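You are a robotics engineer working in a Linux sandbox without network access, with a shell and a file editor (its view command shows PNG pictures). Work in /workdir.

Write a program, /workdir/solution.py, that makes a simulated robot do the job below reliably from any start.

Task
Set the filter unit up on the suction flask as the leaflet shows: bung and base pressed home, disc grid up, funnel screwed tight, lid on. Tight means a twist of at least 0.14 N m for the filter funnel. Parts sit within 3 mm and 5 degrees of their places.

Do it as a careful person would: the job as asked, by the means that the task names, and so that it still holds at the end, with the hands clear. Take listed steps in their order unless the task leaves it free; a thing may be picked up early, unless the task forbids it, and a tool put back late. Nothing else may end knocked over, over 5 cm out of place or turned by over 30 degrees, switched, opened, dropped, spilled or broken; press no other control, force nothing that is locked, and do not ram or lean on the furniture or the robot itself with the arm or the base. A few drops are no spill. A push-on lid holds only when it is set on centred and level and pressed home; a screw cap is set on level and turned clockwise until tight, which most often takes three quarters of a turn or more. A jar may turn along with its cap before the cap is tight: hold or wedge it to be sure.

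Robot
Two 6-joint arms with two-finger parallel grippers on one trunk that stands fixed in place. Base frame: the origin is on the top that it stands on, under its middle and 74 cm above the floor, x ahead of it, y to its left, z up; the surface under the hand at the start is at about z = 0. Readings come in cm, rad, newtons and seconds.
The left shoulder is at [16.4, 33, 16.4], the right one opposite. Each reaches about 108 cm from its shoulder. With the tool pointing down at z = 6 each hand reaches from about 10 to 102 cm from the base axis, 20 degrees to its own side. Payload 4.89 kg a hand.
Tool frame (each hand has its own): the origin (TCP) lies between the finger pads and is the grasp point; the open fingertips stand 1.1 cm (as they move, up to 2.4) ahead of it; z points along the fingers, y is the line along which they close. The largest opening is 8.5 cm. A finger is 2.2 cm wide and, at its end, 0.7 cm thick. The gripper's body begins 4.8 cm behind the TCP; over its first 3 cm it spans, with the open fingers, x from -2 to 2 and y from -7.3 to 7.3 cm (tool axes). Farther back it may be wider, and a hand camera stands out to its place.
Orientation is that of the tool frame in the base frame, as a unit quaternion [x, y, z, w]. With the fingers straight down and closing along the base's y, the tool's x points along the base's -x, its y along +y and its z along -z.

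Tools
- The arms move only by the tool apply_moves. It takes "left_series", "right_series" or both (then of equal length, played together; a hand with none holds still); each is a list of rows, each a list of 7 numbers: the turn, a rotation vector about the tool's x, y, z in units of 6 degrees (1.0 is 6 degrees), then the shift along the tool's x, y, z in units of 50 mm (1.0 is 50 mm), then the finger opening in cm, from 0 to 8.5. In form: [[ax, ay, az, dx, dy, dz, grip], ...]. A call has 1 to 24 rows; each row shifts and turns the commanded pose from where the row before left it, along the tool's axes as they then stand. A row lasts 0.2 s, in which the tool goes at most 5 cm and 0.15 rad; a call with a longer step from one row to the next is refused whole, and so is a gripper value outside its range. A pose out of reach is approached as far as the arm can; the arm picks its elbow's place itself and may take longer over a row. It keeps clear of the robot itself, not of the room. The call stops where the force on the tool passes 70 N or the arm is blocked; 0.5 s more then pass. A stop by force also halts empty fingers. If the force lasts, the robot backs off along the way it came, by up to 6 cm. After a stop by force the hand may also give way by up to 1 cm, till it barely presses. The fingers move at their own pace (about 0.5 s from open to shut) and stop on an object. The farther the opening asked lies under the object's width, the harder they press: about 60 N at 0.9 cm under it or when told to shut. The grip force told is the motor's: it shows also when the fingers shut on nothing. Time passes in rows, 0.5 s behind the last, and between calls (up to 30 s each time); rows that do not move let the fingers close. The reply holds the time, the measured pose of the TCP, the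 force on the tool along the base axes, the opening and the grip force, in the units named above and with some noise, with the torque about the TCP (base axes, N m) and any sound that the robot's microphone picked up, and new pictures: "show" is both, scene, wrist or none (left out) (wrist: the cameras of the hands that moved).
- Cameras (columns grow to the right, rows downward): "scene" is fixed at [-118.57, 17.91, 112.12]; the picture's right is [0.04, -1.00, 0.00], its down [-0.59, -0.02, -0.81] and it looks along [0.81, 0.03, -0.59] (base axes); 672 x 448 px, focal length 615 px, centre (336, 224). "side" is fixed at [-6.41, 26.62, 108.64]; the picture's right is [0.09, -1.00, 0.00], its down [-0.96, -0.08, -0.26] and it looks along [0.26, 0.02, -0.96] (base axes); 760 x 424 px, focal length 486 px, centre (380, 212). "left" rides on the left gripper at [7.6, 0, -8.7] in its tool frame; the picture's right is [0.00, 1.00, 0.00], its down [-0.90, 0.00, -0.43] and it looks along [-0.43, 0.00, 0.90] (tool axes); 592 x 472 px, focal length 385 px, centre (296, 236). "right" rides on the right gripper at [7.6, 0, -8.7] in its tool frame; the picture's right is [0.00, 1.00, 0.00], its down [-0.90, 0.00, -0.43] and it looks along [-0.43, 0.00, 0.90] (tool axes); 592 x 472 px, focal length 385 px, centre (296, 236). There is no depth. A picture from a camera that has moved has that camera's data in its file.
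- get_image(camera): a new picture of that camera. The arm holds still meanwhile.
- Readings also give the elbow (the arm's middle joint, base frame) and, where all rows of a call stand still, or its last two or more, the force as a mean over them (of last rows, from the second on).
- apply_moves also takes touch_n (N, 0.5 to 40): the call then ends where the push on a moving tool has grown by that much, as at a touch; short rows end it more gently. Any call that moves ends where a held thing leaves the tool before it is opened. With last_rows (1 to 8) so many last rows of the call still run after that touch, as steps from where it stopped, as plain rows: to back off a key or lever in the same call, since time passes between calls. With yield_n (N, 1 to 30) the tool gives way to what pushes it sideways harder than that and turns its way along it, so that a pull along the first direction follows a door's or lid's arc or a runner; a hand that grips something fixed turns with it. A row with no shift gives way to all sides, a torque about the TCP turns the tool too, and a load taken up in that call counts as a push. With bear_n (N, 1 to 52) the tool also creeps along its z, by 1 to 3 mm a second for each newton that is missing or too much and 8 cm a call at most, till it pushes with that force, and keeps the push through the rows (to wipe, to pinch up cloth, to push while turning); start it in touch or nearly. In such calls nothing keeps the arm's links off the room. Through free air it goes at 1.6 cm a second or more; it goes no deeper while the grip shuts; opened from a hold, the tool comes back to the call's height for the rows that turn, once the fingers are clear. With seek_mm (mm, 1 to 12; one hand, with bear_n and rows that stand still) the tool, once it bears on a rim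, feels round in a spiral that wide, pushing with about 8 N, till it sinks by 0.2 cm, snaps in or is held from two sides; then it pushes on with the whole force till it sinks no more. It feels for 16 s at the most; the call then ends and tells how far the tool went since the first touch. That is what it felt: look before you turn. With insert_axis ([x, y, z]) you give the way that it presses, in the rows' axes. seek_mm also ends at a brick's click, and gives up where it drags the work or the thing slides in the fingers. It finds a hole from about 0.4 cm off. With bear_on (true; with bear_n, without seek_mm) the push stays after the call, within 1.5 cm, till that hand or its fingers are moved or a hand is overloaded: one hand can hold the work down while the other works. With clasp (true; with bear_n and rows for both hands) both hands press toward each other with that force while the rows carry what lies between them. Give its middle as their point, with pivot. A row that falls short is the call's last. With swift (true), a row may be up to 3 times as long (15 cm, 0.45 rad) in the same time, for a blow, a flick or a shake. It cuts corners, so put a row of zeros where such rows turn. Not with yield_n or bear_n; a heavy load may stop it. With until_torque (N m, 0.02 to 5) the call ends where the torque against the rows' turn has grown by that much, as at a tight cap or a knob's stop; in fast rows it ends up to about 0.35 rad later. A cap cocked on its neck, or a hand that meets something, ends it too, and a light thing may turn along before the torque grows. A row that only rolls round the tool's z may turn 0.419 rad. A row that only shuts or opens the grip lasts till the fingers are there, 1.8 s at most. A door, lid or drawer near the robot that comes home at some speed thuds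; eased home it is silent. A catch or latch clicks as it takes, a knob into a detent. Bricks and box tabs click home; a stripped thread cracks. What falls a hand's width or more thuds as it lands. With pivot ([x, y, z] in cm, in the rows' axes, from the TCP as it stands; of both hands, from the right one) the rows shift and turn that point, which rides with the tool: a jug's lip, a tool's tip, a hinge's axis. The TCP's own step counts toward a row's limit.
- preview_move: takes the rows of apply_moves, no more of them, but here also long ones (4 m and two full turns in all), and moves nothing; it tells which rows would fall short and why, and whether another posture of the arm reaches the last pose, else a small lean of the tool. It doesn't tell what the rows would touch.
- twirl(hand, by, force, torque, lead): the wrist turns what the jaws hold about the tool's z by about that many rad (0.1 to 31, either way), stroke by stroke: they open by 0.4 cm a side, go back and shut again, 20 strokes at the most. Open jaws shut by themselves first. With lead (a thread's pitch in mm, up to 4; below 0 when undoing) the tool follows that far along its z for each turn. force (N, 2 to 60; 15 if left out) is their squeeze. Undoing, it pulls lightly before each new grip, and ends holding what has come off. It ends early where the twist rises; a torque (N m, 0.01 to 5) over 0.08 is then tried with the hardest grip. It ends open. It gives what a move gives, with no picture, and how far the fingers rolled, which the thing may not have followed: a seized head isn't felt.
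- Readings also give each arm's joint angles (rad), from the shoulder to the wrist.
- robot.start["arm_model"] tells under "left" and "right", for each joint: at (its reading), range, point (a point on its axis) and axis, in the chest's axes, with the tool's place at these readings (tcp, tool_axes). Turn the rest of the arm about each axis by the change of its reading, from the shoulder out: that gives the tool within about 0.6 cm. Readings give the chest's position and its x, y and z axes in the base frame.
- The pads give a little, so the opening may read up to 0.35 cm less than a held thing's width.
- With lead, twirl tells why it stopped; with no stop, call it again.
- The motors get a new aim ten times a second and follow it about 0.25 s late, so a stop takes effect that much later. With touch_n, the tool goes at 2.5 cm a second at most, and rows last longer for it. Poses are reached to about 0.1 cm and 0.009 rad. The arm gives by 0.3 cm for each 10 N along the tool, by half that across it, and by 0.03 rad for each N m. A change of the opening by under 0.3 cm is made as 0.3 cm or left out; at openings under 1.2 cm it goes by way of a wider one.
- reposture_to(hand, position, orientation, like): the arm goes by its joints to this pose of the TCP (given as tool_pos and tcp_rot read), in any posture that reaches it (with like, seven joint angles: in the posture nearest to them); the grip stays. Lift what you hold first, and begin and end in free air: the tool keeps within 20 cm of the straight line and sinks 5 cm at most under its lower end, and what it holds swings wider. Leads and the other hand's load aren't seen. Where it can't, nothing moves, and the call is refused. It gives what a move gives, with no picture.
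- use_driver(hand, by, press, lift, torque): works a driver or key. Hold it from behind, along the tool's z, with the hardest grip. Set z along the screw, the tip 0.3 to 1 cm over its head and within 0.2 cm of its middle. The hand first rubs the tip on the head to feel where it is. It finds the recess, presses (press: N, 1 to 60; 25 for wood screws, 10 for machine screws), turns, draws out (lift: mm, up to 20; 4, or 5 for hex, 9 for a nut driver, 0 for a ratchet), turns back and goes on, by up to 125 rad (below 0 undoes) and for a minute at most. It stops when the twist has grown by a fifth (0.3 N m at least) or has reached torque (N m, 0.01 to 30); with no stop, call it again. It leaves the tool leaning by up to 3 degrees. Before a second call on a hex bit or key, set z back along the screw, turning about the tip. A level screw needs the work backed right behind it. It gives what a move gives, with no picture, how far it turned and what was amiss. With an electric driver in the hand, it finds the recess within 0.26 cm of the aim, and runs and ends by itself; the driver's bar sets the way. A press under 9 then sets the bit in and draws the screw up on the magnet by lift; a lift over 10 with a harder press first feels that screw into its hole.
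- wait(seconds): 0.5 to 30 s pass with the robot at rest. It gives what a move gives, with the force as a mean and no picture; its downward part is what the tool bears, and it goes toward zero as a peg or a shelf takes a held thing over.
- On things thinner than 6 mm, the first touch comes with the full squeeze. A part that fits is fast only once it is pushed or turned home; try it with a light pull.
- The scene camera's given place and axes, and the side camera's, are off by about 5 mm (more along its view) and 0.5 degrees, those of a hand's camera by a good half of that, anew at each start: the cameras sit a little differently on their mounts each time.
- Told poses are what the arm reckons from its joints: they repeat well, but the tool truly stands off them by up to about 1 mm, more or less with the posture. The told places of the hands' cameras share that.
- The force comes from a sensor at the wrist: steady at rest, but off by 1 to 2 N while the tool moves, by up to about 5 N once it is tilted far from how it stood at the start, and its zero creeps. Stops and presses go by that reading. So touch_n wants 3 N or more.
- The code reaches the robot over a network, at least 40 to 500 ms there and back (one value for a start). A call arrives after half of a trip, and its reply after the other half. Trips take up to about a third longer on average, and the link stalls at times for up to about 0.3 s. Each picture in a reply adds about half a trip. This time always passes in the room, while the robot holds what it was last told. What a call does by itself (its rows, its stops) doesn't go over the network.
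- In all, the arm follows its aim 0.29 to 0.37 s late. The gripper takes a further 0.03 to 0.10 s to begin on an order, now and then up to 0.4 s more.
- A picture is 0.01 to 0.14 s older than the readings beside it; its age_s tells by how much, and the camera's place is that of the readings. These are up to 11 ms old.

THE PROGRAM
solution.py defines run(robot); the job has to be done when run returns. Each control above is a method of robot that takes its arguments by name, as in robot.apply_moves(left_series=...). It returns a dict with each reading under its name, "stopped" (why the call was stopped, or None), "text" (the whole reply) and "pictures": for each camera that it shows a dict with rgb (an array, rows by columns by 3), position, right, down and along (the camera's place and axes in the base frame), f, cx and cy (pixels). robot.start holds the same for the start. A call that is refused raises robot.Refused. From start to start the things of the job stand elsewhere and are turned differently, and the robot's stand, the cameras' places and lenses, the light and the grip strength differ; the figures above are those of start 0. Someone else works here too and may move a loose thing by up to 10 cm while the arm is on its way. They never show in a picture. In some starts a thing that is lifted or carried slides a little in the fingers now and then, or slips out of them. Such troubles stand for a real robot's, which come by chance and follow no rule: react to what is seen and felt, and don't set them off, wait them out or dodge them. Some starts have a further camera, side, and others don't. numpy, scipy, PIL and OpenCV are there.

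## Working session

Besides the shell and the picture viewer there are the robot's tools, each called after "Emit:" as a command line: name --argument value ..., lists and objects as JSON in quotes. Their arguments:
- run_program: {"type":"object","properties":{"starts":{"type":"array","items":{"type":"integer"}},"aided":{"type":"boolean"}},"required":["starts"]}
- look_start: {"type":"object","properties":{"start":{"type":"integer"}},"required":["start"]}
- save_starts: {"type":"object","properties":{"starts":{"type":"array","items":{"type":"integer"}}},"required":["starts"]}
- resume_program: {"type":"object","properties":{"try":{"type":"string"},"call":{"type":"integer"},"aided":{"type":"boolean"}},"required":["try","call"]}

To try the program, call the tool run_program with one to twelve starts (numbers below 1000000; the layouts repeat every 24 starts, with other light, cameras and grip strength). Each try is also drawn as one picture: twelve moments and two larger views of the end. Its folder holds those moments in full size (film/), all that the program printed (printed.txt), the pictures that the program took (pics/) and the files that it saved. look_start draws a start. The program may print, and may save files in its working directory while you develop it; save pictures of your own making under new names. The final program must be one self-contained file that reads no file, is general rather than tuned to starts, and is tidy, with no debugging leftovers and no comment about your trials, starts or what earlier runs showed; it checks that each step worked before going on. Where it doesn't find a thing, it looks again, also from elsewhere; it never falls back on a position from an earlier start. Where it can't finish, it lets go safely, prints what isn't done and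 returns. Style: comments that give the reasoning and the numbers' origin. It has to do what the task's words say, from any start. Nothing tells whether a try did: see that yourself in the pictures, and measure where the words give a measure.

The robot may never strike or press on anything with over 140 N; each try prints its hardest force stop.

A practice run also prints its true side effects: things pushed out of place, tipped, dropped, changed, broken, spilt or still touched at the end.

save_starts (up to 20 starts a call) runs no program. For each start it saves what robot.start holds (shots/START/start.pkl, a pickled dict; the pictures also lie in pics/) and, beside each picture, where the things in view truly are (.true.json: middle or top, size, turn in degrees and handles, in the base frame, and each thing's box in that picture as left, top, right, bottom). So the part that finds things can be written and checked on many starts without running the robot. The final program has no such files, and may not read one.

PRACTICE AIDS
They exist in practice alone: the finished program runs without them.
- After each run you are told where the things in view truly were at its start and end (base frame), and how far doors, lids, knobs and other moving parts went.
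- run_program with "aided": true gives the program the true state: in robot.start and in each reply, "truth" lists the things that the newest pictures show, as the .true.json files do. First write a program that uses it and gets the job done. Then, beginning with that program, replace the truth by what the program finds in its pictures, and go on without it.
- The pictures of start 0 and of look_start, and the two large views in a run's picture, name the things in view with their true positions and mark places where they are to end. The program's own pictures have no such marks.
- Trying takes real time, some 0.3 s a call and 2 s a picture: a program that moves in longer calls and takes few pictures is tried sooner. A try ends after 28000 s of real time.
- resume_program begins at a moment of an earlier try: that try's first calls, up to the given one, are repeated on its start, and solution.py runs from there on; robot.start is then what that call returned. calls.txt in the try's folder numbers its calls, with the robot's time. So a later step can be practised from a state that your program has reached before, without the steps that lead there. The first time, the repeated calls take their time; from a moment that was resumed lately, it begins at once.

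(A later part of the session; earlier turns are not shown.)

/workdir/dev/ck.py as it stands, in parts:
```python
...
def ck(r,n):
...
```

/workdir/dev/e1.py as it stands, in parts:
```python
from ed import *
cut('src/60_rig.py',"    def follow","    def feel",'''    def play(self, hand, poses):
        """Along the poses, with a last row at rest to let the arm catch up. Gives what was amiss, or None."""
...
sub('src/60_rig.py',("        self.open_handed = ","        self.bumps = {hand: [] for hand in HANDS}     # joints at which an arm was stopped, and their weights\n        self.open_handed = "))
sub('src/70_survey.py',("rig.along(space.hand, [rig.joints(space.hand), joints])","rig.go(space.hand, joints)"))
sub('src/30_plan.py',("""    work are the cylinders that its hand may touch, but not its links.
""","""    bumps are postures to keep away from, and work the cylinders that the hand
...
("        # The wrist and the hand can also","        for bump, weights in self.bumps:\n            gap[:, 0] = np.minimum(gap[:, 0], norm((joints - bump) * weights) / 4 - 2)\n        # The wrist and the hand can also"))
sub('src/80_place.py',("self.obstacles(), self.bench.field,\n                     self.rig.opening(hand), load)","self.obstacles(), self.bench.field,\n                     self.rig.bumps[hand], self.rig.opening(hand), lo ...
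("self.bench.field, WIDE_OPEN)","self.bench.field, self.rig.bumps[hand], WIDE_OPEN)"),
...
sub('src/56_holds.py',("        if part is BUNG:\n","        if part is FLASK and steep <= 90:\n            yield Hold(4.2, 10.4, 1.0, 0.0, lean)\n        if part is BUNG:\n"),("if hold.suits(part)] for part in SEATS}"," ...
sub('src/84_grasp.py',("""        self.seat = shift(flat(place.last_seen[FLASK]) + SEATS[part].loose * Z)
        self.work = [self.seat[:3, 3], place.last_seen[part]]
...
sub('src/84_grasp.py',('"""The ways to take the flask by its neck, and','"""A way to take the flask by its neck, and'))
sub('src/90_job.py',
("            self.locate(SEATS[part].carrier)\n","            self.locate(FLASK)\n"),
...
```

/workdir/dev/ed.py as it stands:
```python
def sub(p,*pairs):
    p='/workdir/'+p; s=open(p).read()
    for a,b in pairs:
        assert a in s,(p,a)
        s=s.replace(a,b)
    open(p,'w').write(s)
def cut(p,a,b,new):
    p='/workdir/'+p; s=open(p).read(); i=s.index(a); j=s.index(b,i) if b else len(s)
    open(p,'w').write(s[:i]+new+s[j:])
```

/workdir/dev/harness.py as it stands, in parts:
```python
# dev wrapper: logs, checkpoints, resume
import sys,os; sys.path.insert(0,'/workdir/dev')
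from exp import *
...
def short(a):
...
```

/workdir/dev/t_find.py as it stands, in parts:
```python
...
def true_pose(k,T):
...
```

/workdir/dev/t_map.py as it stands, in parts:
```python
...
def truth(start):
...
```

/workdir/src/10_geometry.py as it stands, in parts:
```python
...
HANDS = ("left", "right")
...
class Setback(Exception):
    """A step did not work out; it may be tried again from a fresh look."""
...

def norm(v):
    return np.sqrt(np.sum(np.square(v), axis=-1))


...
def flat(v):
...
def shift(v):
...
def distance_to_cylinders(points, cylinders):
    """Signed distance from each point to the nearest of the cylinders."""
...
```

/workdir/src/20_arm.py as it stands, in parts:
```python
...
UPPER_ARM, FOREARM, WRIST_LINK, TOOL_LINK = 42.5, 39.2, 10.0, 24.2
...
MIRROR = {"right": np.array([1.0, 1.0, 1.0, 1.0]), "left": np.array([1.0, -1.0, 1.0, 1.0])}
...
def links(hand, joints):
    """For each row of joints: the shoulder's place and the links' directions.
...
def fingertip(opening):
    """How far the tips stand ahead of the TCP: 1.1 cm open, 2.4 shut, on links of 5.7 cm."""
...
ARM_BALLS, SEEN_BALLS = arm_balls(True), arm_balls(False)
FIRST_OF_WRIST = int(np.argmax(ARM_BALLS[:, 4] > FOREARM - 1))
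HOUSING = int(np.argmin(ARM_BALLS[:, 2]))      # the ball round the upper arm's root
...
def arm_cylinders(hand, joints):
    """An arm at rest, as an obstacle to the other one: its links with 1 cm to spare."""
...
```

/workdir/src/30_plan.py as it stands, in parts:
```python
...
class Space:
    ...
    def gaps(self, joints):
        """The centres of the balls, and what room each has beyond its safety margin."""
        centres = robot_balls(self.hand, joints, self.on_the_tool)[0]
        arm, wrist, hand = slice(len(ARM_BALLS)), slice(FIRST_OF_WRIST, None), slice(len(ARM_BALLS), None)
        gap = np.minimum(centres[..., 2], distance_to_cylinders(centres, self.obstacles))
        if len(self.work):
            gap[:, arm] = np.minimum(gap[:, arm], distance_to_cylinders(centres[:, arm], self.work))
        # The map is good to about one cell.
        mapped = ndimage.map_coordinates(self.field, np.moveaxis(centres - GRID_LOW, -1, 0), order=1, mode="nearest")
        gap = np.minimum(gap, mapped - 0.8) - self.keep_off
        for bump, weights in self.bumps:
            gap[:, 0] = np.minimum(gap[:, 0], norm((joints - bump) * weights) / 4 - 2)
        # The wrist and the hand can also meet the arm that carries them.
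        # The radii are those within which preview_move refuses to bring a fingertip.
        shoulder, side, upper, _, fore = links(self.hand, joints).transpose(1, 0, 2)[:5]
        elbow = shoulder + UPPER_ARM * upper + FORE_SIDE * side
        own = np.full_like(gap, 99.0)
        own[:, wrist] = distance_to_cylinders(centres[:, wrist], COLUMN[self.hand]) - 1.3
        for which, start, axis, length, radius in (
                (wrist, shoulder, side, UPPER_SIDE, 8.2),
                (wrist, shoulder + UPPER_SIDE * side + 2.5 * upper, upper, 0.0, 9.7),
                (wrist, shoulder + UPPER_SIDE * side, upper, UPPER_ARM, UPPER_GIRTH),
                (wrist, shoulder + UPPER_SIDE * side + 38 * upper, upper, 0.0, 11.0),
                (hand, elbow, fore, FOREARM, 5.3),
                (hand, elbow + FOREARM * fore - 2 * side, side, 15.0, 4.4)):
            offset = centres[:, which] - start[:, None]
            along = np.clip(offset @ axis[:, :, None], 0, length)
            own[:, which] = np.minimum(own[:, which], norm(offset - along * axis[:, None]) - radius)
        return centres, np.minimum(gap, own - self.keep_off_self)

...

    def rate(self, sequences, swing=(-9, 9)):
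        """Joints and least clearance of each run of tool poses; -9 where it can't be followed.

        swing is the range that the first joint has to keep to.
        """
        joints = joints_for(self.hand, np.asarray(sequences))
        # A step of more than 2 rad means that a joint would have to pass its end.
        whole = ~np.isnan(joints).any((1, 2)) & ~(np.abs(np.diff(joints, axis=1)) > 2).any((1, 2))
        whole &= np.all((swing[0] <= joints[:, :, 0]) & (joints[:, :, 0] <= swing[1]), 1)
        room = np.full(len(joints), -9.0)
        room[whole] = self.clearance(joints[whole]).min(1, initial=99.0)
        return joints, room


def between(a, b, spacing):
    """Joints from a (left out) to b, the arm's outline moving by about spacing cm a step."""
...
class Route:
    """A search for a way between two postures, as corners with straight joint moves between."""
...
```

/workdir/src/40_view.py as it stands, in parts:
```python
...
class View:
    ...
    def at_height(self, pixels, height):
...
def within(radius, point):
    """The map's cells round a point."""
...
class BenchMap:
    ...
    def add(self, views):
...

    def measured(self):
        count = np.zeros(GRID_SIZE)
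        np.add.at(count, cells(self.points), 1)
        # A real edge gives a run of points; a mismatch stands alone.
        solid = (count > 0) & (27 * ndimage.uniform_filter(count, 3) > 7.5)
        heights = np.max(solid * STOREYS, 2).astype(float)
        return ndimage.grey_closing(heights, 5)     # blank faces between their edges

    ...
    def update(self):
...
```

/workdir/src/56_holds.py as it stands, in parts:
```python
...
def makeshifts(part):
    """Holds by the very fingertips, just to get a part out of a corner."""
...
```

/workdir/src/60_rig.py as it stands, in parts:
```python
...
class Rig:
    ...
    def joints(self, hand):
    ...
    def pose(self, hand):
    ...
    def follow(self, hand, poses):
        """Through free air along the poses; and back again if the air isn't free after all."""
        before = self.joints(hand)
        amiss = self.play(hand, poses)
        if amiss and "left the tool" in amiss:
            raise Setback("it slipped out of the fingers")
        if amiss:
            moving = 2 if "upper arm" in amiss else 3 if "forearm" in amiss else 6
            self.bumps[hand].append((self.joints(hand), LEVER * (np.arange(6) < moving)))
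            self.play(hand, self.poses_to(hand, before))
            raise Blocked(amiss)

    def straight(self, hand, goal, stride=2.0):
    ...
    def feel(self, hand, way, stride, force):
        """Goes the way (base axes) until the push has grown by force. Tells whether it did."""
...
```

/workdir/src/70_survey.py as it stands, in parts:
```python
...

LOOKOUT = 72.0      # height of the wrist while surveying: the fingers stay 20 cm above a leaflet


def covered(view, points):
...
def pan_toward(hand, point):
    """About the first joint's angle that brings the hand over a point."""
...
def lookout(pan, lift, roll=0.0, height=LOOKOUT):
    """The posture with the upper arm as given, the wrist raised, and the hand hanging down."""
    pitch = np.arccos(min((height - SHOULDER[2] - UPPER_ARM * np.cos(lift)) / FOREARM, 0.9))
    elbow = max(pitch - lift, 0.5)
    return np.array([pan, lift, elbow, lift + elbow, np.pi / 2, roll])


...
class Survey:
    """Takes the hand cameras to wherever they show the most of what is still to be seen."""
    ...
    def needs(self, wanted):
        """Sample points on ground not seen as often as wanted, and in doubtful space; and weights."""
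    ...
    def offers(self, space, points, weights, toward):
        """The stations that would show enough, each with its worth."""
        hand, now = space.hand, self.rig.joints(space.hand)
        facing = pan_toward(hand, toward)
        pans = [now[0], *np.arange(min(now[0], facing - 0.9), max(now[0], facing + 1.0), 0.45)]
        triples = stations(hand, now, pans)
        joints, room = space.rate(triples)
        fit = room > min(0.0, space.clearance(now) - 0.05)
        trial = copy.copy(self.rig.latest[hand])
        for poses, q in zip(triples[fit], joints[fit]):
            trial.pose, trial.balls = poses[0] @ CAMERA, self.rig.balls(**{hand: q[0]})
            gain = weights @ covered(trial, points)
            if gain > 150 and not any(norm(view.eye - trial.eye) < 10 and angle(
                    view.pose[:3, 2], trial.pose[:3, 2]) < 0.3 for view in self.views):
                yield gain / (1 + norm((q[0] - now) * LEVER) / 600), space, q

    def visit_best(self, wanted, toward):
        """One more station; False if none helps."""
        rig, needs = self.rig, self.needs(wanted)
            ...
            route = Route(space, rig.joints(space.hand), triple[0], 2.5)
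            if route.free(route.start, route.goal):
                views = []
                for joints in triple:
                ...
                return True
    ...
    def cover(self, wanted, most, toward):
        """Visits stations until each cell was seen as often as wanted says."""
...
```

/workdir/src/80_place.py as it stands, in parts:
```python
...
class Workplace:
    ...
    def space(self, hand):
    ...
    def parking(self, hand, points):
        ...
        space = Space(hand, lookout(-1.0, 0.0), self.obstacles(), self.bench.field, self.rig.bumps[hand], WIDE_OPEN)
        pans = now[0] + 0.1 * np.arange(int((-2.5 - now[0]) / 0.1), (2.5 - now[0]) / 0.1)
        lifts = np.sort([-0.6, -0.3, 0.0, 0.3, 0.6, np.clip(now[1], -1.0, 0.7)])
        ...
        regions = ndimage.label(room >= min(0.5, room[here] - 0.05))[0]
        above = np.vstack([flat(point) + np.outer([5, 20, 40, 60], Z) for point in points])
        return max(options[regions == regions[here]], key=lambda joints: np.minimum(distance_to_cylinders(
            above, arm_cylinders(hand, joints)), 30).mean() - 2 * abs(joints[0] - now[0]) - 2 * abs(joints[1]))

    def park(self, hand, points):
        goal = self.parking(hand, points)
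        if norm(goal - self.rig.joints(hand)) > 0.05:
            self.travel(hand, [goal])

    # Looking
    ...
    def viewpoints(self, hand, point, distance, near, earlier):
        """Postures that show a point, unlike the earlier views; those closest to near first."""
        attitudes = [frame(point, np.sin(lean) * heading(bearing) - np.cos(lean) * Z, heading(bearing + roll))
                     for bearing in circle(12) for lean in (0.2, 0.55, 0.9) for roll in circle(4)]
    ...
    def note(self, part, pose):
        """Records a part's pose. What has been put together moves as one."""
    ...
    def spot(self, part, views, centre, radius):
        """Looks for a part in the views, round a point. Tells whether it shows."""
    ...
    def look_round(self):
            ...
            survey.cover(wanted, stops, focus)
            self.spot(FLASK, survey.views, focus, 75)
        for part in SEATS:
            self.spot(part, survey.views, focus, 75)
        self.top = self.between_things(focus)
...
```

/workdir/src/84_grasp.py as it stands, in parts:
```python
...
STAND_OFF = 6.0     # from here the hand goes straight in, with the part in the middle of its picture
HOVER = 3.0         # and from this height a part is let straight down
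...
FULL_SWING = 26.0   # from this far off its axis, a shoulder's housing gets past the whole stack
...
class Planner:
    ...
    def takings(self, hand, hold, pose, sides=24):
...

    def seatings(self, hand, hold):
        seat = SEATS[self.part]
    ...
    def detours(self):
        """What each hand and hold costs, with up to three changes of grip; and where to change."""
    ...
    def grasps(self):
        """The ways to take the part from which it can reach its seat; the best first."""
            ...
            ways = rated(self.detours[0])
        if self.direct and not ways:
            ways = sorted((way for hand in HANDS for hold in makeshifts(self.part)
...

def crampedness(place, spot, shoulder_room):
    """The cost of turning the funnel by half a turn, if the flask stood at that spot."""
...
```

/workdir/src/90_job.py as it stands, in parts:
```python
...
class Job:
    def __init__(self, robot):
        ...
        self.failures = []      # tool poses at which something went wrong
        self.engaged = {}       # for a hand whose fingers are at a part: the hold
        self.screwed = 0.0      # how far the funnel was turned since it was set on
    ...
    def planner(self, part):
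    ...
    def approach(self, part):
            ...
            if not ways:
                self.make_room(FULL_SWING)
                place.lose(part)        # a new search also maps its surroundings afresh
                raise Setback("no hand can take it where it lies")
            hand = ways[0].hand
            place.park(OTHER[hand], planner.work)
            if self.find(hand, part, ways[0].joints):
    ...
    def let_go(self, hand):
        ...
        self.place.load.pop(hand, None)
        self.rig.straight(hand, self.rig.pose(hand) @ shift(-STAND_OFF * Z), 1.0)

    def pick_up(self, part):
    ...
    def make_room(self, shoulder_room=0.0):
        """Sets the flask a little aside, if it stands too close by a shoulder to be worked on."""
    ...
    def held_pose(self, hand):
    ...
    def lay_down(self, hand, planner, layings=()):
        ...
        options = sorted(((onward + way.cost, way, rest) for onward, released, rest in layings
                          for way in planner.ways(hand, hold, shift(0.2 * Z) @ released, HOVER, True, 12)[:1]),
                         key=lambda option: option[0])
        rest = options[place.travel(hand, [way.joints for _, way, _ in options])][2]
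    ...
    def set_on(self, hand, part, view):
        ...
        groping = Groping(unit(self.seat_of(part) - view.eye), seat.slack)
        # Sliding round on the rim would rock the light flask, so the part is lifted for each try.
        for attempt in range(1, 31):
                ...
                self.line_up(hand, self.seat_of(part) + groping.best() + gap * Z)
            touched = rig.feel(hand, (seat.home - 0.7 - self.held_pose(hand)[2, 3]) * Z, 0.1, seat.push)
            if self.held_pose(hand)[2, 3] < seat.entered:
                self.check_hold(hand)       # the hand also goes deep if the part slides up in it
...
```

```bash
cd /workdir; cat > /tmp/e.py <<'E'
import sys; sys.path.insert(0,'/workdir/dev')
from ed import *
sub('src/20_arm.py',("FIRST_OF_WRIST = ","FIRST_OF_FOREARM = int(np.argmax(ARM_BALLS[:, 4] != 0))\nFIRST_OF_WRIST = "))
sub('src/30_plan.py',('''        # The wrist and the hand can also meet the arm that carries them.
        # The radii are those within which preview_move refuses to bring a fingertip.
        shoulder, side, upper, _, fore = links(self.hand, joints).transpose(1, 0, 2)[:5]
''','''        shoulder, side, upper, _, fore, link = links(self.hand, joints).transpose(1, 0, 2)[:6]
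        # With the wrist right over the shoulder's axis, the robot may swing round to another posture.
        ahead = np.cross(UPPER_ARM * upper + FOREARM * fore + WRIST_LINK * link, side)[:, 2] * MIRROR[self.hand][1]
        gap[:, FIRST_OF_WRIST] = np.minimum(gap[:, FIRST_OF_WRIST], ahead - 4)
        # The wrist and the hand can also meet the arm that carries them.
        # The radii are those within which preview_move refuses to bring a fingertip.
'''),
('''    def rate(self, sequences''','''    def no_tighter(self, joints, now, room):
        """Which balls have that much room, or at least as much as they have now."""
        gaps = self.gaps(np.vstack([now, np.reshape(joints, (-1, 6))]))[1]
        return (gaps[1:] > np.minimum(room, gaps[0] - 0.05)).reshape(*np.shape(joints)[:-1], -1)

    def rate(self, sequences'''))
cut('src/70_survey.py','    elbow = max(pitch - lift, 0.5)','    attitudes = [','''    pitch = max(pitch, np.arcsin(np.clip((2 - UPPER_ARM * np.sin(lift)) / FOREARM, 0, 1)))
    elbow = max(pitch - lift, 0.5)
    return np.array([pan, lift, elbow, lift + elbow, np.pi / 2, roll])


def leeway(space, now):
    """Postures with the hand high up, all over the range in which the upper arm is free to move."""
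    pans = now[0] + 0.1 * np.arange(min(int((-2.5 - now[0]) / 0.1), 0), max((2.5 - now[0]) / 0.1, 1))
    lifts = now[1] + NOD * np.arange(min(int((-0.8 - now[1]) / NOD), 0), max((0.6 - now[1]) / NOD, 1))
    postures = np.array([[lookout(pan, lift, now[5], LOOKOUT + 17) for lift in lifts] for pan in pans])
    free = space.no_tighter(postures, now, 0.3)
    regions = ndimage.label(free[:, :, :FIRST_OF_FOREARM].all(2))[0]
    return postures[(regions == regions[pans == now[0], lifts == now[1]]) & free.all(2)]


def stations(space, now, toward):
    """Triples of tool poses, 6 cm apart, that need no turn of the first joint between."""
    hand = space.hand
    options = np.vstack([now[:2], leeway(space, now)[:, :2]])
    options = options[np.abs(options[:, 0] - pan_toward(hand, toward)) <= max(1.0, abs(now[0] - pan_toward(hand, toward)))]
    up, out = np.array([[0, 0, -0.17, 0, 0, 0], [0, NOD, -NOD, 0, 0, 0]])
    arms, apart = [], np.full(len(options), 9.0)
    # Each is the one that is farthest from those before, so that the range's very corners are used.
    while len(arms) < 28 and apart.max() > 0:
        upper = options[np.argmax(apart)]
        apart = np.minimum(apart, norm(options - upper))
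        # As long as there is doubt all round the upper arm, the elbow has to do it alone.
        step = next((step for step in (out, -out) if norm(options - upper - step[:2]).min() < 0.01), -up)
        arms += [lookout(*upper, height=LOOKOUT + more) + [0 * up, step, up] for more in (0, 14)]
''')
sub('src/70_survey.py',("above a leaflet\n","above a leaflet\nNOD = 0.13          # the upper arm moves the hand by 6 cm with this turn\n"),
('''        facing = pan_toward(hand, toward)
        pans = [now[0], *np.arange(min(now[0], facing - 0.9), max(now[0], facing + 1.0), 0.45)]
        triples = stations(hand, now, pans)
''','''        triples = stations(space, now, toward)
'''),
("            if route.free(route.start, route.goal):","            if space.no_tighter(triple, route.start, 0.0).all() and route.free(route.start, route.goal):"),
('''    hand = space.hand
    options = np.vstack([now[:2], leeway(space, now)[:, :2]])
    options = options[np.abs(options[:, 0] - pan_toward(hand, toward)) <= max(1.0, abs(now[0] - pan_toward(hand, toward)))]
''','''    hand, facing = space.hand, pan_toward(space.hand, toward)
    options = np.vstack([now[:2], leeway(space, now)[:, :2]])
    options = options[np.abs(options[:, 0] - facing) <= max(1.0, abs(now[0] - facing))]
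'''))
cut('src/80_place.py','        pans = now[0] + 0.1 * np.arange(int((-2.5','    def park(self','''        above = np.vstack([flat(point) + np.outer([5, 20, 40, 60], Z) for point in points])

        def worth(joints):
            distances = distance_to_cylinders(above, arm_cylinders(hand, joints))
            return np.minimum(distances, 30).mean() - 2 * abs(joints[0] - now[0]) - 2 * abs(joints[1])

        return max(leeway(space, now), key=worth, default=now)

''')
sub('src/80_place.py',('''            self.spot(FLASK, survey.views, focus, 75)
''','''            self.spot(FLASK, survey.views, focus, 75)
        survey.cover(0 * wanted, 8, focus)      # what is left in doubt round the shoulders
'''))
sub('src/10_geometry.py',('''def norm(v):''','''class Slipped(Setback):
    """What was in the fingers has left them."""


def norm(v):'''))
sub('src/60_rig.py',('raise Setback("it slipped out','raise Slipped("it slipped out'))
sub('src/90_job.py',('''        self.rig.straight(hand, self.rig.pose(hand) @ shift(-STAND_OFF * Z), 1.0)
''','''        clear = self.rig.pose(hand) @ shift(-STAND_OFF * Z)
        try:
            self.rig.straight(hand, clear, 1.0)
        except Slipped:     # the robot also tells so when fingertips come off what they have pressed on
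            self.rig.straight(hand, clear, 1.0)
'''),
("            touched = rig.feel(hand, (seat.home - 0.7 - self.held_pose(hand)[2, 3]) * Z, 0.1, seat.push)\n",
 "            touched = rig.feel(hand, (lowest - self.held_pose(hand)[2, 3]) * Z, 0.1, seat.push)\n"),
("        # Sliding round on the rim","        lowest = seat.home - 0.4 - 0.07 * seat.push     # the arm gives by up to 0.5 mm a newton\n        # Sliding round on the rim"),
('''                self.make_room(FULL_SWING)
''','''                self.make_room(FULL_SWING)
                if part in self.out_of_reach:
                    place.bench.trim()
                self.out_of_reach.add(part)
'''),
("        self.engaged = {}  ","        self.out_of_reach = set()\n        self.engaged = {}  "))
sub('src/40_view.py',('''    def measured(self):''','''    def trim(self):
        """Takes the fringe off what is in doubt: look_through leaves about 2 cm round everything."""
        self.doubt = ndimage.binary_erosion(self.doubt, np.ones((5, 5, 1)), border_value=1)
        self.update()

    def measured(self):'''))
cut('src/84_grasp.py','        if self.direct and not ways:','def crampedness','''        return ways or self.makeshift_grasps(pose)

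    def makeshift_grasps(self, pose):
        """Ways to take the part with any hold in which it can be laid down to advantage."""
        found = []
        for hand, hold in itertools.product(HANDS, makeshifts(self.part)):
            ways = self.takings(hand, hold, pose, 48)
            if ways and any(self.releases(hand, hold, released) for _, released, _ in self.detours[1]):
                found += ways
        return sorted(found, key=cost_of)


''')
sub('src/84_grasp.py',('''    def seatings(self''','''    def releases(self, hand, hold, pose):
        return self.ways(hand, hold, shift(0.2 * Z) @ pose, HOVER, True, 24)

    def seatings(self'''))
sub('src/84_grasp.py',("HOVER, True, 24)","HOVER, True)"))
sub('src/90_job.py',("planner.ways(hand, hold, shift(0.2 * Z) @ released, HOVER, True, 12)[:1]),\n                         key=","planner.releases(hand, hold, released)[:1]), key="))
E
python3 /tmp/e.py; cat > /tmp/a.py <<'E'
import sys; sys.path.insert(0,'/workdir/dev')
from ck import *
print(FIRST_OF_FOREARM,FIRST_OF_WRIST)
job=ck('039_start5',84); pl=job.place; rig=job.rig
S=Survey(rig,pl.bench,pl.space); f=rig.latest['scene'].at_height(rig.latest['scene'].centre,8.); print(f)
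pts,w=S.needs(0.*within(1,f)); print(len(w),w.sum())
for h in HANDS:
    t=time.time(); L=leeway(pl.space(h),rig.joints(h)); print(h,len(L),L[:,:2].min(0),L[:,:2].max(0),time.time()-t)
    O=sorted(S.offers(pl.space(h),pts,w,f),key=lambda o:-o[0]); print(time.time()-t)
    for g,sp,q in O[:5]: print(round(g),q[0],Route(sp,rig.joints(h),q[0],2.5).free(rig.joints(h),q[0]))
job=ck('037_start13',139); pl=job.place; rig=job.rig; pl.note(BASE,true_pose('base',truth(13))); t=time.time()
for p in BASE,FUNNEL:
    P=job.planner(p); print(time.time()-t); W=P.grasps(); print([(harness.short(w),w.hold.width) for w in W[:5]],time.time()-t)
E
python3 /tmp/a.py
```

```text
21 30
[ 38.39 -30.88   8.  ]
356 4382.37715968
left 1 [0.51 0.37] [0.51 0.37] 0.03258848190307617
0.09557723999023438
381 [ 0.51  0.37  0.5   0.56  1.4  -2.66] True
269 [0.51 0.37 0.5  0.53 1.66 2.89] True
224 [ 0.51  0.37  0.5   0.77  1.23 -1.86] True
194 [ 0.51  0.37  0.78  1.05  1.23 -1.86] True
186 [0.51 0.37 0.78 0.81 1.66 2.89] True
right 4 [-0.68 -0.47] [-0.58 -0.21] 0.034688472747802734
0.1582636833190918
203 [-0.68 -0.47  1.1   0.59  1.96 -1.46] True
149 [-0.68 -0.47  1.1   0.63  1.57 -2.25] True
0.36922407150268555
[('way(right -105 c2.5)', 1.0), ('way(right -105 c2.7)', 1.0), ('way(right 105 c3.0)', 5.5), ('way(right 95 c3.1)', 1.0), ('way(right -95 c3.4)', 1.0)] 4.874308824539185
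5.263673782348633
[('way(right -125 c3.1)', 5.76), ('way(right 105 c3.4)', 5.45), ('way(right 95 c3.4)', 5.45), ('way(right -115 c3.4)', 5.76), ('way(right 85 c3.5)', 5.45)] 14.767755270004272
```

```bash
cd /workdir; python3 - <<'E'
import sys; sys.path.insert(0,'/workdir/dev')
from ed import *
sub('src/70_survey.py',("def leeway(space, now):","def leeway(space, now, room):"),("no_tighter(postures, now, 0.3)","no_tighter(postures, now, room)"),("leeway(space, now)[","leeway(space, now, 0.0)["))
sub('src/80_place.py',("leeway(space, now)","leeway(space, now, 1.0)"))
E
sed -i 's/leeway(pl.space(h),rig.joints(h))/leeway(pl.space(h),rig.joints(h),0)/' /tmp/a.py; python3 /tmp/a.py | head -18
```

```text
21 30
[ 38.39 -30.88   8.  ]
356 4382.37715968
left 1 [0.51 0.37] [0.51 0.37] 0.07506585121154785
0.23537015914916992
381 [ 0.51  0.37  0.5   0.56  1.4  -2.66] True
269 [0.51 0.37 0.5  0.53 1.66 2.89] True
224 [ 0.51  0.37  0.5   0.77  1.23 -1.86] True
194 [ 0.51  0.37  0.78  1.05  1.23 -1.86] True
186 [0.51 0.37 0.78 0.81 1.66 2.89] True
right 5 [-0.68 -0.47] [-0.58 -0.08] 0.032759904861450195
0.18013668060302734
203 [-0.68 -0.47  1.1   0.59  1.96 -1.46] True
149 [-0.68 -0.47  1.1   0.63  1.57 -2.25] True
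0.31104183197021484
[('way(right -105 c2.5)', 1.0), ('way(right -105 c2.7)', 1.0), ('way(right 105 c3.0)', 5.5), ('way(right 95 c3.1)', 1.0), ('way(right -95 c3.4)', 1.0)] 4.850334644317627
5.283743143081665
[('way(right -125 c3.1)', 5.76), ('way(right 105 c3.4)', 5.45), ('way(right 95 c3.4)', 5.45), ('way(right -115 c3.4)', 5.76), ('way(right 85 c3.5)', 5.45)] 13.92744255065918
```

Emit:
run_program --starts '[5,6,7,9,10,12]' --aided true

```text
start 5: the program ran to its end; ended at 821 s after 340 calls; force stops 0; side effects: none; picture: runs/040_start5/film.png
truly, at the start (base frame, cm): suction flask middle [51.9, -53.0, 5.5], turned -25.0 degrees; filter disc middle [66.7, -26.6, 0.5], turned 110.0 degrees; funnel lid middle [26.0, -25.4, 1.3], turned -165.0 degrees; silicone bung middle [41.1, -21.3, 1.4], turned -152.0 degrees; filter base middle [58.1, -39.1, 2.8], turned 55.0 degrees; filter funnel middle [32.4, -34.6, 2.8], turned 44.0 degrees; filter leaflet middle [32.7, -60.5, 13.3], turned 132.0 degrees; green oxygen sensor middle [23.6, -8.1, 4.3], turned 135.0 degrees; stem holder middle [68.2, -54.1, 1.8], turned 135.0 degrees
truly, at the end (base frame, cm): suction flask middle [52.3, -53.0, 5.5], turned -42.0 degrees; filter disc middle [52.2, -52.8, 15.9], turned 29.0 degrees; funnel lid middle [52.1, -52.8, 23.3], turned -45.0 degrees; silicone bung middle [52.1, -52.8, 11.1], turned -55.0 degrees; filter base middle [52.1, -52.8, 11.7], turned 83.0 degrees; filter funnel middle [52.1, -52.8, 18.7], turned -104.0 degrees
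Trouble with the disc: no hand can take it where it lies.
Trouble with the disc: no hand can take it where it lies.
The filter unit is set up.
stack 6 calls 340 real 946 cpu 175

start 6: the program ran to its end; ended at 560 s after 296 calls; force stops 0; side effects: none; picture: runs/040_start6/film.png
truly, at the start (base frame, cm): suction flask middle [50.8, -24.7, 5.5], turned -121.0 degrees; filter disc middle [58.3, -46.6, 0.5], turned 161.0 degrees; funnel lid middle [42.7, -37.9, 1.3], turned 84.0 degrees; silicone bung middle [38.6, -18.6, 1.4], turned 143.0 degrees; filter base middle [60.3, -33.1, 2.8], turned -140.0 degrees; filter funnel middle [47.0, -12.5, 2.8], turned -32.0 degrees; filter leaflet middle [38.3, -70.0, 13.3], turned 129.0 degrees; stem holder middle [68.2, -54.1, 1.8], turned 135.0 degrees; green oxygen sensor middle [23.6, -8.1, 4.3], turned 135.0 degrees
truly, at the end (base frame, cm): suction flask middle [51.4, -24.4, 5.5], turned -130.0 degrees; filter disc middle [51.5, -24.2, 15.9], turned -171.0 degrees; funnel lid middle [51.6, -24.2, 23.3], turned 99.0 degrees; silicone bung middle [51.6, -24.3, 11.1], turned 101.0 degrees; filter base middle [51.6, -24.3, 11.7], turned 29.0 degrees; filter funnel middle [51.6, -24.3, 18.7], turned -76.0 degrees
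The filter unit is set up.
stack 6 calls 296 real 737 cpu 140

start 7: the program ran to its end; ended at 205 s after 97 calls; force stops 0; side effects: none; picture: runs/040_start7/film.png
truly, at the start (base frame, cm): suction flask middle [37.5, -35.9, 5.5], turned 121.0 degrees; filter disc middle [71.3, -41.8, 0.5], turned 89.0 degrees; funnel lid middle [51.9, -15.2, 1.3], turned 151.0 degrees; silicone bung middle [57.7, -23.2, 1.4], turned -166.0 degrees; filter base middle [55.9, -52.0, 2.8], turned -108.0 degrees; filter funnel middle [41.8, -49.4, 2.8], turned 24.0 degrees; filter leaflet middle [30.6, -69.0, 13.3], turned 133.0 degrees; stem holder middle [68.2, -54.1, 1.8], turned 135.0 degrees; green oxygen sensor middle [23.6, -8.1, 4.3], turned 135.0 degrees; blue acidity sensor middle [21.1, -5.5, 4.3], turned 135.0 degrees; yellow turbidity sensor middle [18.5, -3.0, 4.3], turned 135.0 degrees; red conductivity sensor middle [16.0, -0.4, 4.3], turned 135.0 degrees; sensor holder middle [17.0, -1.4, 2.5], turned 135.0 degrees; wiper shaft middle [13.4, 2.1, 5.5], turned 135.0 degrees
truly, at the end (base frame, cm): suction flask middle [37.5, -35.9, 5.5], turned 121.0 degrees; filter disc middle [71.3, -41.8, 0.5], turned 89.0 degrees; funnel lid middle [51.9, -15.2, 1.3], turned 151.0 degrees; silicone bung middle [57.7, -23.2, 1.4], turned -166.0 degrees; filter base middle [55.9, -52.0, 2.8], turned -108.0 degrees; filter funnel middle [41.8, -49.4, 2.8], turned 24.0 degrees
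Trouble with the bung: the arm fell short of its aim.
Trouble with the bung: the arm fell short of its aim.
Trouble with the bung: the arm fell short of its aim.
Trouble with the bung: the arm fell short of its aim.
too many Blocked('the arm fell short of its aim')
stack 1 calls 97 real 353 cpu 99

start 9: the program ran to its end; ended at 761 s after 352 calls; force stops 0; side effects: wj funnel lid is still touched; picture: runs/040_start9/film.png
truly, at the start (base frame, cm): suction flask middle [38.8, -27.0, 5.5], turned -143.0 degrees; filter disc middle [24.4, -21.8, 0.5], turned 85.0 degrees; funnel lid middle [20.5, -38.6, 1.3], turned -18.0 degrees; silicone bung middle [39.4, -42.6, 1.4], turned 98.0 degrees; filter base middle [25.9, -4.8, 2.8], turned 110.0 degrees; filter funnel middle [29.6, -58.5, 2.8], turned -108.0 degrees; filter leaflet middle [51.2, -4.1, 13.3], turned -52.0 degrees; green oxygen sensor middle [61.2, -62.6, 4.3], turned -45.0 degrees
truly, at the end (base frame, cm): suction flask middle [39.3, -26.8, 5.5], turned -171.0 degrees; filter disc middle [39.5, -26.8, 15.9], turned -16.0 degrees; funnel lid middle [39.5, -26.8, 25.5], turned 82.0 degrees; silicone bung middle [39.5, -26.8, 11.1], turned 95.0 degrees; filter base middle [39.5, -26.8, 11.7], turned 103.0 degrees; filter funnel middle [39.5, -26.8, 18.7], turned 36.0 degrees; filter leaflet middle [51.2, -4.1, 13.3], turned -52.0 degrees; stem holder middle [16.6, -16.6, 1.8], turned -45.0 degrees
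Trouble with the bung: the arm fell short of its aim.
Trouble with the lid: the flask is not where it was seen.
Trouble with the lid: the flask is not where it was seen.
Trouble with the lid: the flask is not where it was seen.
too many Setback('the flask is not where it was seen')
stack 5 calls 352 real 839 cpu 142

start 10: the program ran to its end; ended at 827 s after 359 calls; force stops 0; side effects: none; picture: runs/040_start10/film.png
truly, at the start (base frame, cm): suction flask middle [33.8, -25.5, 5.5], turned 101.0 degrees; filter disc middle [18.9, -46.8, 0.5], turned -43.0 degrees; funnel lid middle [39.4, -56.1, 1.3], turned -169.0 degrees; silicone bung middle [12.3, -30.8, 1.4], turned -78.0 degrees; filter base middle [22.0, -13.0, 2.8], turned -52.0 degrees; filter funnel middle [25.7, -34.9, 2.8], turned 15.0 degrees; filter leaflet middle [46.7, -7.5, 13.3], turned -36.0 degrees
truly, at the end (base frame, cm): suction flask middle [34.5, -25.2, 5.5], turned 74.0 degrees; filter disc middle [34.5, -25.4, 15.9], turned -92.0 degrees; funnel lid middle [34.5, -25.5, 23.3], turned -124.0 degrees; silicone bung middle [34.5, -25.4, 11.1], turned -52.0 degrees; filter base middle [34.5, -25.4, 11.7], turned -113.0 degrees; filter funnel middle [34.5, -25.4, 18.7], turned 51.0 degrees
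The filter unit is set up.
stack 6 calls 359 real 929 cpu 149

start 12: the program ran to its end; ended at 743 s after 338 calls; force stops 0; side effects: none; picture: runs/040_start12/film.png
truly, at the start (base frame, cm): suction flask middle [30.4, -20.1, 5.5], turned -45.0 degrees; filter disc middle [25.3, -12.5, 0.5], turned 162.0 degrees; funnel lid middle [28.6, -35.9, 1.3], turned -135.0 degrees; silicone bung middle [33.6, -57.5, 1.4], turned 0.0 degrees; filter base middle [14.7, -16.8, 2.8], turned 51.0 degrees; filter funnel middle [17.5, -28.7, 2.8], turned -24.0 degrees; filter leaflet middle [53.9, -12.6, 13.3], turned -28.0 degrees; green oxygen sensor middle [54.2, -55.6, 4.3], turned -45.0 degrees; blue acidity sensor middle [56.7, -58.1, 4.3], turned -45.0 degrees; yellow turbidity sensor middle [59.3, -60.7, 4.3], turned -45.0 degrees
truly, at the end (base frame, cm): suction flask middle [30.6, -20.3, 5.5], turned -94.0 degrees; filter disc middle [30.7, -20.1, 15.9], turned 80.0 degrees; funnel lid middle [30.7, -20.2, 23.3], turned -30.0 degrees; silicone bung middle [30.6, -20.1, 11.1], turned 2.0 degrees; filter base middle [30.6, -20.1, 11.7], turned 27.0 degrees; filter funnel middle [30.6, -20.1, 18.7], turned 140.0 degrees
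Trouble with the funnel: it slipped out of the fingers.
The filter unit is set up.
stack 6 calls 338 real 897 cpu 184
```

```bash
cd /workdir; dev/sm.sh 040_start{5,6,7,9,10,12}; grep -h -B4 "fell short" runs/040_start{7,9}/log.txt | grep -v "^ \|^Trace" | cut -c1-330 | head -40; grep -B5 -m1 "flask is not" runs/040_start9/log.txt | cut -c1-200; ls runs/040_start9/fit*cfunnel* | tail -8
```

```text
== 040_start5
 @0 | r -30 c3.1 | bung [ 0.01 -0.02 9.94]m0 | snap | @118 !!['st 4: the held thing left the tool'] 
 @120 | l -150 c11.8 | @132 LAY_DOWN LEFT | base [ 3.17 35.64 2.68]m0 | l 60 c2.1 | snap | base [ 0.04 -0.06 7.71]m0 | @178 !!['st 5: the held thing left the tool'] 
 @180 | @180 LOSE DISC | @180 SETBACK SETBACK('NO HAND CAN TAKE IT WHERE IT LIES') 
 @180 | @180 LOCATE DISC | @180 SEARCH DISC | @195 LOSE DISC | @195 SETBACK SETBACK('NO HAND CAN TAKE IT WHERE IT LIES') 
 @195 | @195 LOCATE DISC | @195 SEARCH DISC | r -0 c2.4 | disc [ 0.11 -0.02 15.59]m4 
 @260 | l 60 c2.2 | funnel [-0.04 -0.02 15.25]m0 | r -0 c1.0 | t0.03 | T | T 
 @308 | r -15 c2.4 | lid [-0.04 0.02 21.94]m0
== 040_start6
 @0 | l -0 c1.5 | bung [-0.01 0.02 9.78]m0 | snap 
 @126 | l 45 c2.7 | base [-0.03 -0.01 7.74]m0 | snap 
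 @168 | r -0 c2.9 | disc [ 0.06 -0.02 15.43]m0 
 @198 | l 90 c4.9 | funnel [-0.08 0.16 15.26]m2 | r -0 c1.0 | t0.05 | T | T 
 @262 | r -0 c0.8 | lid [ 0.05 -0.01 21.95]m0
== 040_start7
 @0 | @87 SETBACK BLOCKED('THE ARM FELL SHORT OF ITS AIM') 
 @87 | @89 SETBACK BLOCKED('THE ARM FELL SHORT OF ITS AIM') 
 @89 | @91 SETBACK BLOCKED('THE ARM FELL SHORT OF ITS AIM') 
 @91 | @94 SETBACK BLOCKED('THE ARM FELL SHORT OF ITS AIM') 
 @94 | @97 SETBACK BLOCKED('THE ARM FELL SHORT OF ITS AIM')
== 040_start9
 @0 | @63 SETBACK BLOCKED('THE ARM FELL SHORT OF ITS AIM') 
 @63 | r -0 c2.5 | bung [-0. -0.03 9.82]m0 | snap | @158 !!['st 6: the held thing left the tool'] 
 @160 | r 45 c1.5 | base [0.03 0.03 7.75]m0 | snap 
 @201 | r -15 c11.0 | @214 LAY_DOWN RIGHT | disc [-6.05 11.96 0.01]m0 | r -0 c1.4 | disc [-0.04 -0.03 15.42]m0 
 @252 | r 60 c2.1 | funnel [-0.04 0.03 15.25]m0 | r -0 c0.9 | t0.02 | T | T 
 @303 | r -30 c2.6 | @325 SETBACK SETBACK('THE FLASK IS NOT WHERE IT WAS SEEN') 
 @327 | @334 SETBACK SETBACK('THE FLASK IS NOT WHERE IT WAS SEEN') 
 @336 | @343 SETBACK SETBACK('THE FLASK IS NOT WHERE IT WAS SEEN') 
 @345 | @352 SETBACK SETBACK('THE FLASK IS NOT WHERE IT WAS SEEN')
== 040_start10
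 @0 | r 30 c4.2 | bung [ 0.03 0.03 10.11]m0 | snap | @128 !!['st 5: the held thing left the tool'] 
 @130 | r 60 c2.7 | snap | base [-0.07 0.24 7.75]m0 | @169 !!['st 6: the held thing left the tool'] 
 @171 | r -45 c11.7 | @181 LAY_DOWN RIGHT | disc [ 0.4 -19.25 0.01]m0 | r -0 c2.1 | disc [ 0.16 0.05 15.47]m7 
 @252 | r 75 c5.3 | funnel [ 0.12 -0.16 15.33]m5 | r -0 c0.7 | t0.02 | T | T 
 @327 | r -0 c0.9 | lid [ 0.05 0.01 22.01]m0
== 040_start12
 @0 | r -0 c2.2 | bung [0.02 0.01 9.8 ]m0 | snap 
 @121 | r -95 c0.9 | @131 LAY_DOWN RIGHT | base [-9.15 15.09 2.78]m0 | r 45 c2.3 | base [-0.03 0.09 7.79]m0 | snap 
 @179 | r -0 c3.2 | disc [ 0.04 0.04 15.48]m0 
 @211 | r 90 c12.9 | @223 LAY_DOWN RIGHT | funnel [ 14.67 -14.8 3.31]m0 | r 45 c1.3 | @241 !!['st 12: the held thing left the tool'] | @241 SETBACK SLIPPED('IT SLIPPED OUT OF THE FINGERS') 
 @242 | @242 LOCATE FUNNEL | @242 SEARCH FUNNEL | r 45 c1.5 | funnel [-0.01 0.02 15.26]m0 | r -0 c0.7 | t0.02 | T | T 
 @305 | r -15 c1.6 | lid [ 0.01 0.05 22.05]m0
[85 279s] spot lid True 11 [ 51.69 -15.23   1.3 ] tilt 0.0 z -0.00 TRUE [51.9, -15.2, 1.3] y151.0 t0 z0.0
[85 280s] make_room
[85 282s] pick_up bung
[86 305s]   r {} n12 g8.5 [27.13, -25.28, 63.35] F [0.8, -0.4, 0.0] M [0.07, 0.11, 0.0] op 8.53 0.1 ['right hand out of reach, approached as far as the arm can: row 10 (row 10: the arm would meet the other arm; short by 1.1 cm and 0.017 rad)']
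[87 307s] SETBACK Blocked('the arm fell short of its aim')
[87 307s] CHECKPOINT
[87 307s] make_room
[87 309s] pick_up bung
[88 321s]   r {} n13 g8.5 [21.44, -29.29, 68.73] F [0.1, -0.5, -0.2] M [0.09, 0.03, 0.0] op 8.53 0.1 ['right hand out of reach, approached as far as the arm can: row 11 (row 11: the arm would meet the other arm; short by 0.4 cm and 0.0 rad)']
[89 323s] SETBACK Blocked('the arm fell short of its aim')
[89 323s] CHECKPOINT
[89 323s] make_room
[89 325s] pick_up bung
[90 336s]   r {} n12 g8.5 [26.65, -27.09, 65.61] F [0.0, 0.4, 0.0] M [-0.05, 0.0, 0.01] op 8.53 0.0 ['right hand out of reach, approached as far as the arm can: row 10 (row 10: the arm would meet the other arm; short by 1.2 cm and 0.017 rad)']
[91 338s] SETBACK Blocked('the arm fell short of its aim')
[91 339s] CHECKPOINT
[91 339s] make_room
[91 340s] pick_up bung
[93 347s]   r {} n5 g8.5 [25.07, -33.42, 67.58] F [-0.2, -0.2, -0.3] M [0.03, -0.02, 0.0] op 8.53 0.1 ['right hand out of reach, approached as far as the arm can: row 1 (row 1: the arm would meet the other arm; short by 0.9 cm and 0.035 rad)']
[94 348s] SETBACK Blocked('the arm fell short of its aim')
[94 348s] CHECKPOINT
[94 348s] make_room
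[94 349s] pick_up bung
[96 352s]   r {} n3 g8.5 [26.34, -28.79, 67.46] F [0.2, 0.2, -0.5] M [-0.03, 0.03, 0.0] op 8.53 0.1 ['right hand out of reach, approached as far as the arm can: row 1 (row 1: the arm would meet the other arm; short by 3.0 cm and 0.087 rad)']
[97 353s] SETBACK Blocked('the arm fell short of its aim')
--
lib.Blocked: the arm fell short of its aim
--
[0 0s] CHECKPOINT
[49 90s]   sightings [(0.41, 39, -26, 0), (0.08, 55, -19, 0), (0.04, 21, -37, 0)]
[49 91s] spot flask True 6 [ 39.05 -26.71   5.5 ] tilt 0.0 z 0.00 TRUE [38.8, -27.0, 5.5] y-143.0 t0 z0.0
[62 121s]   r {} n16 g8.5 [2.7, 1.84, 66.37] F [0.2, 0.3, -0.7] M [0.0, -0.01, -0.02] op 8.51 0.0 ["right hand out of reach, approached as far as the arm can: row 13 (row 13: the arm would meet the robot's body; short by 0.5 cm and 0.07 rad)"]
[63 124s] SETBACK Blocked('the arm fell short of its aim')
[321 779s] confirm funnel True 1 m0.54 s0.54 n258 [ 39.64 -26.81  18.65] tilt 0.0 z 14.75 TRUE [39.5, -26.8, 18.7] y36.0 t0 z14.8
[322 781s] set_on right lid
[323 782s] hold lid ['0.75', '0.83'] 99 [-0.03  0.    0.   -0.07 -0.23 -0.04] [ 39.34 -26.81  26.77] tilt 0.6 z 25.47 TRUE [39.2, -26.7, 26.8] y83.0 t0 z25.5
[325 786s] hold lid ['0.76', '0.84', '0.84'] 62 [ 0.    0.    0.   -0.   -0.06 -0.  ] [ 39.89 -26.93  25.36] tilt 6.7 z 24.07 TRUE [39.7, -26.8, 25.5] y83.0 t0 z24.1
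[325 786s] confirm funnel False 1 m0.00 s0.00 n0 [ 39.64 -26.81  18.65] tilt 0.0 z 14.75 TRUE [39.5, -26.8, 18.7] y36.0 t0 z14.8
[325 786s] SETBACK Setback('the flask is not where it was seen')
runs/040_start9/fit_0339_cfunnel.jpg
runs/040_start9/fit_0339_cfunnel.pkl
runs/040_start9/fit_0343_cfunnel.jpg
runs/040_start9/fit_0343_cfunnel.pkl
runs/040_start9/fit_0348_cfunnel.jpg
runs/040_start9/fit_0348_cfunnel.pkl
runs/040_start9/fit_0352_cfunnel.jpg
runs/040_start9/fit_0352_cfunnel.pkl
```

```bash
cd /workdir; sed -n '/^def arm_cylinders/,/^ARM_BALLS/p' src/20_arm.py; cat > /tmp/a.py <<'E'
import sys; sys.path.insert(0,'/workdir/dev')
from ck import *
for r,n in (('040_start7',94),('040_start9',63)):
    job=ck(r,n); pl=job.place; rig=job.rig; B=rig.bumps['right']; rig.bumps['right']=[]
    sp=pl.space('right'); print('left',rig.joints('left'))
    for q,_ in B:
        c,g=sp.gaps(q[None]); k=np.argsort(g[0,7:])[:3]+7
        print(q,k,g[0,k],c[0,k[0]],[int(np.argmin([distance_to_cylinders(c[0,j],[o]) for o in sp.obstacles])) for j in k])
E
python3 /tmp/a.py; cd v; python3 ../dev/mont.py m.png 4 400 ../runs/040_start9/fit_032{1,3,5}_*.jpg $(ls ../runs/040_start9/pics/32[15]*png)
```

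```text
def arm_cylinders(hand, joints):
    """An arm at rest, as an obstacle to the other one: its links with 1 cm to spare."""
    shoulder, side, upper, _, fore, wrist, x, _, z = links(hand, joints)[0]
    elbow = shoulder + UPPER_ARM * upper
    end = elbow + FOREARM * fore
    knee = end + WRIST_SIDE * side
    tcp = knee + WRIST_LINK * wrist + TOOL_LINK * z
    return [cylinder(shoulder + 1.5 * upper, shoulder + 1.5 * upper + 23 * side, 10.2),
            cylinder(shoulder + UPPER_SIDE * side, elbow + UPPER_SIDE * side, UPPER_GIRTH + 1),
            cylinder(elbow + UPPER_SIDE * side - 13 * upper, elbow + UPPER_SIDE * side + 7 * upper, 11.2),
            cylinder(elbow - 5 * side, elbow + 22 * side, 7.2),
            cylinder(elbow + FORE_SIDE * side, end + FORE_SIDE * side + 5 * fore, 6.4),
            cylinder(end - 7 * side, knee, 5.2),
            cylinder(knee - 7 * wrist, knee + WRIST_LINK * wrist, 5.2),
            cylinder(tcp - 31 * z, tcp - 8 * z, 5.2),
            cylinder(tcp - 10 * z - 7 * x, tcp - 10 * z + 11 * x, 3.4),
            cylinder(tcp - 5 * z - 3 * x, tcp - 5 * z + 3 * x, 9.0)]
left [1.61 0.5  0.34 1.14 1.3  2.43]
[ 0.02 -0.25  0.92  0.57  1.45  2.29] [15 17 16] [-4.32 -3.48 -2.98] [ -4.73 -28.37  57.58] [35, 35, 35]
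[-0.01 -0.26  0.69  0.42  1.59  2.29] [15 17 16] [-4.33 -3.34 -2.93] [ -4.71 -28.09  57.49] [35, 35, 35]
[ 0.1  -0.22  0.83  0.57  1.6   1.96] [15 17 16] [-4.13 -3.72 -3.04] [ -4.74 -29.22  57.85] [35, 35, 35]
[ 0.   -0.26  0.79  0.53  1.77  2.5 ] [15 17 16] [-4.41 -3.5  -3.02] [ -4.84 -28.23  57.5 ] [35, 35, 35]
left [ 0.01  0.25  0.34  0.59  1.57 -2.35]
[ 1.46 -0.    0.79  1.04  1.79 -2.26] [ 7 76 77] [6.1  6.51 6.57] [ -7.72 -40.54  30.17] [4, 4, 4]ls: cannot access '../runs/040_start9/pics/32[15]*png': No such file or directory
```

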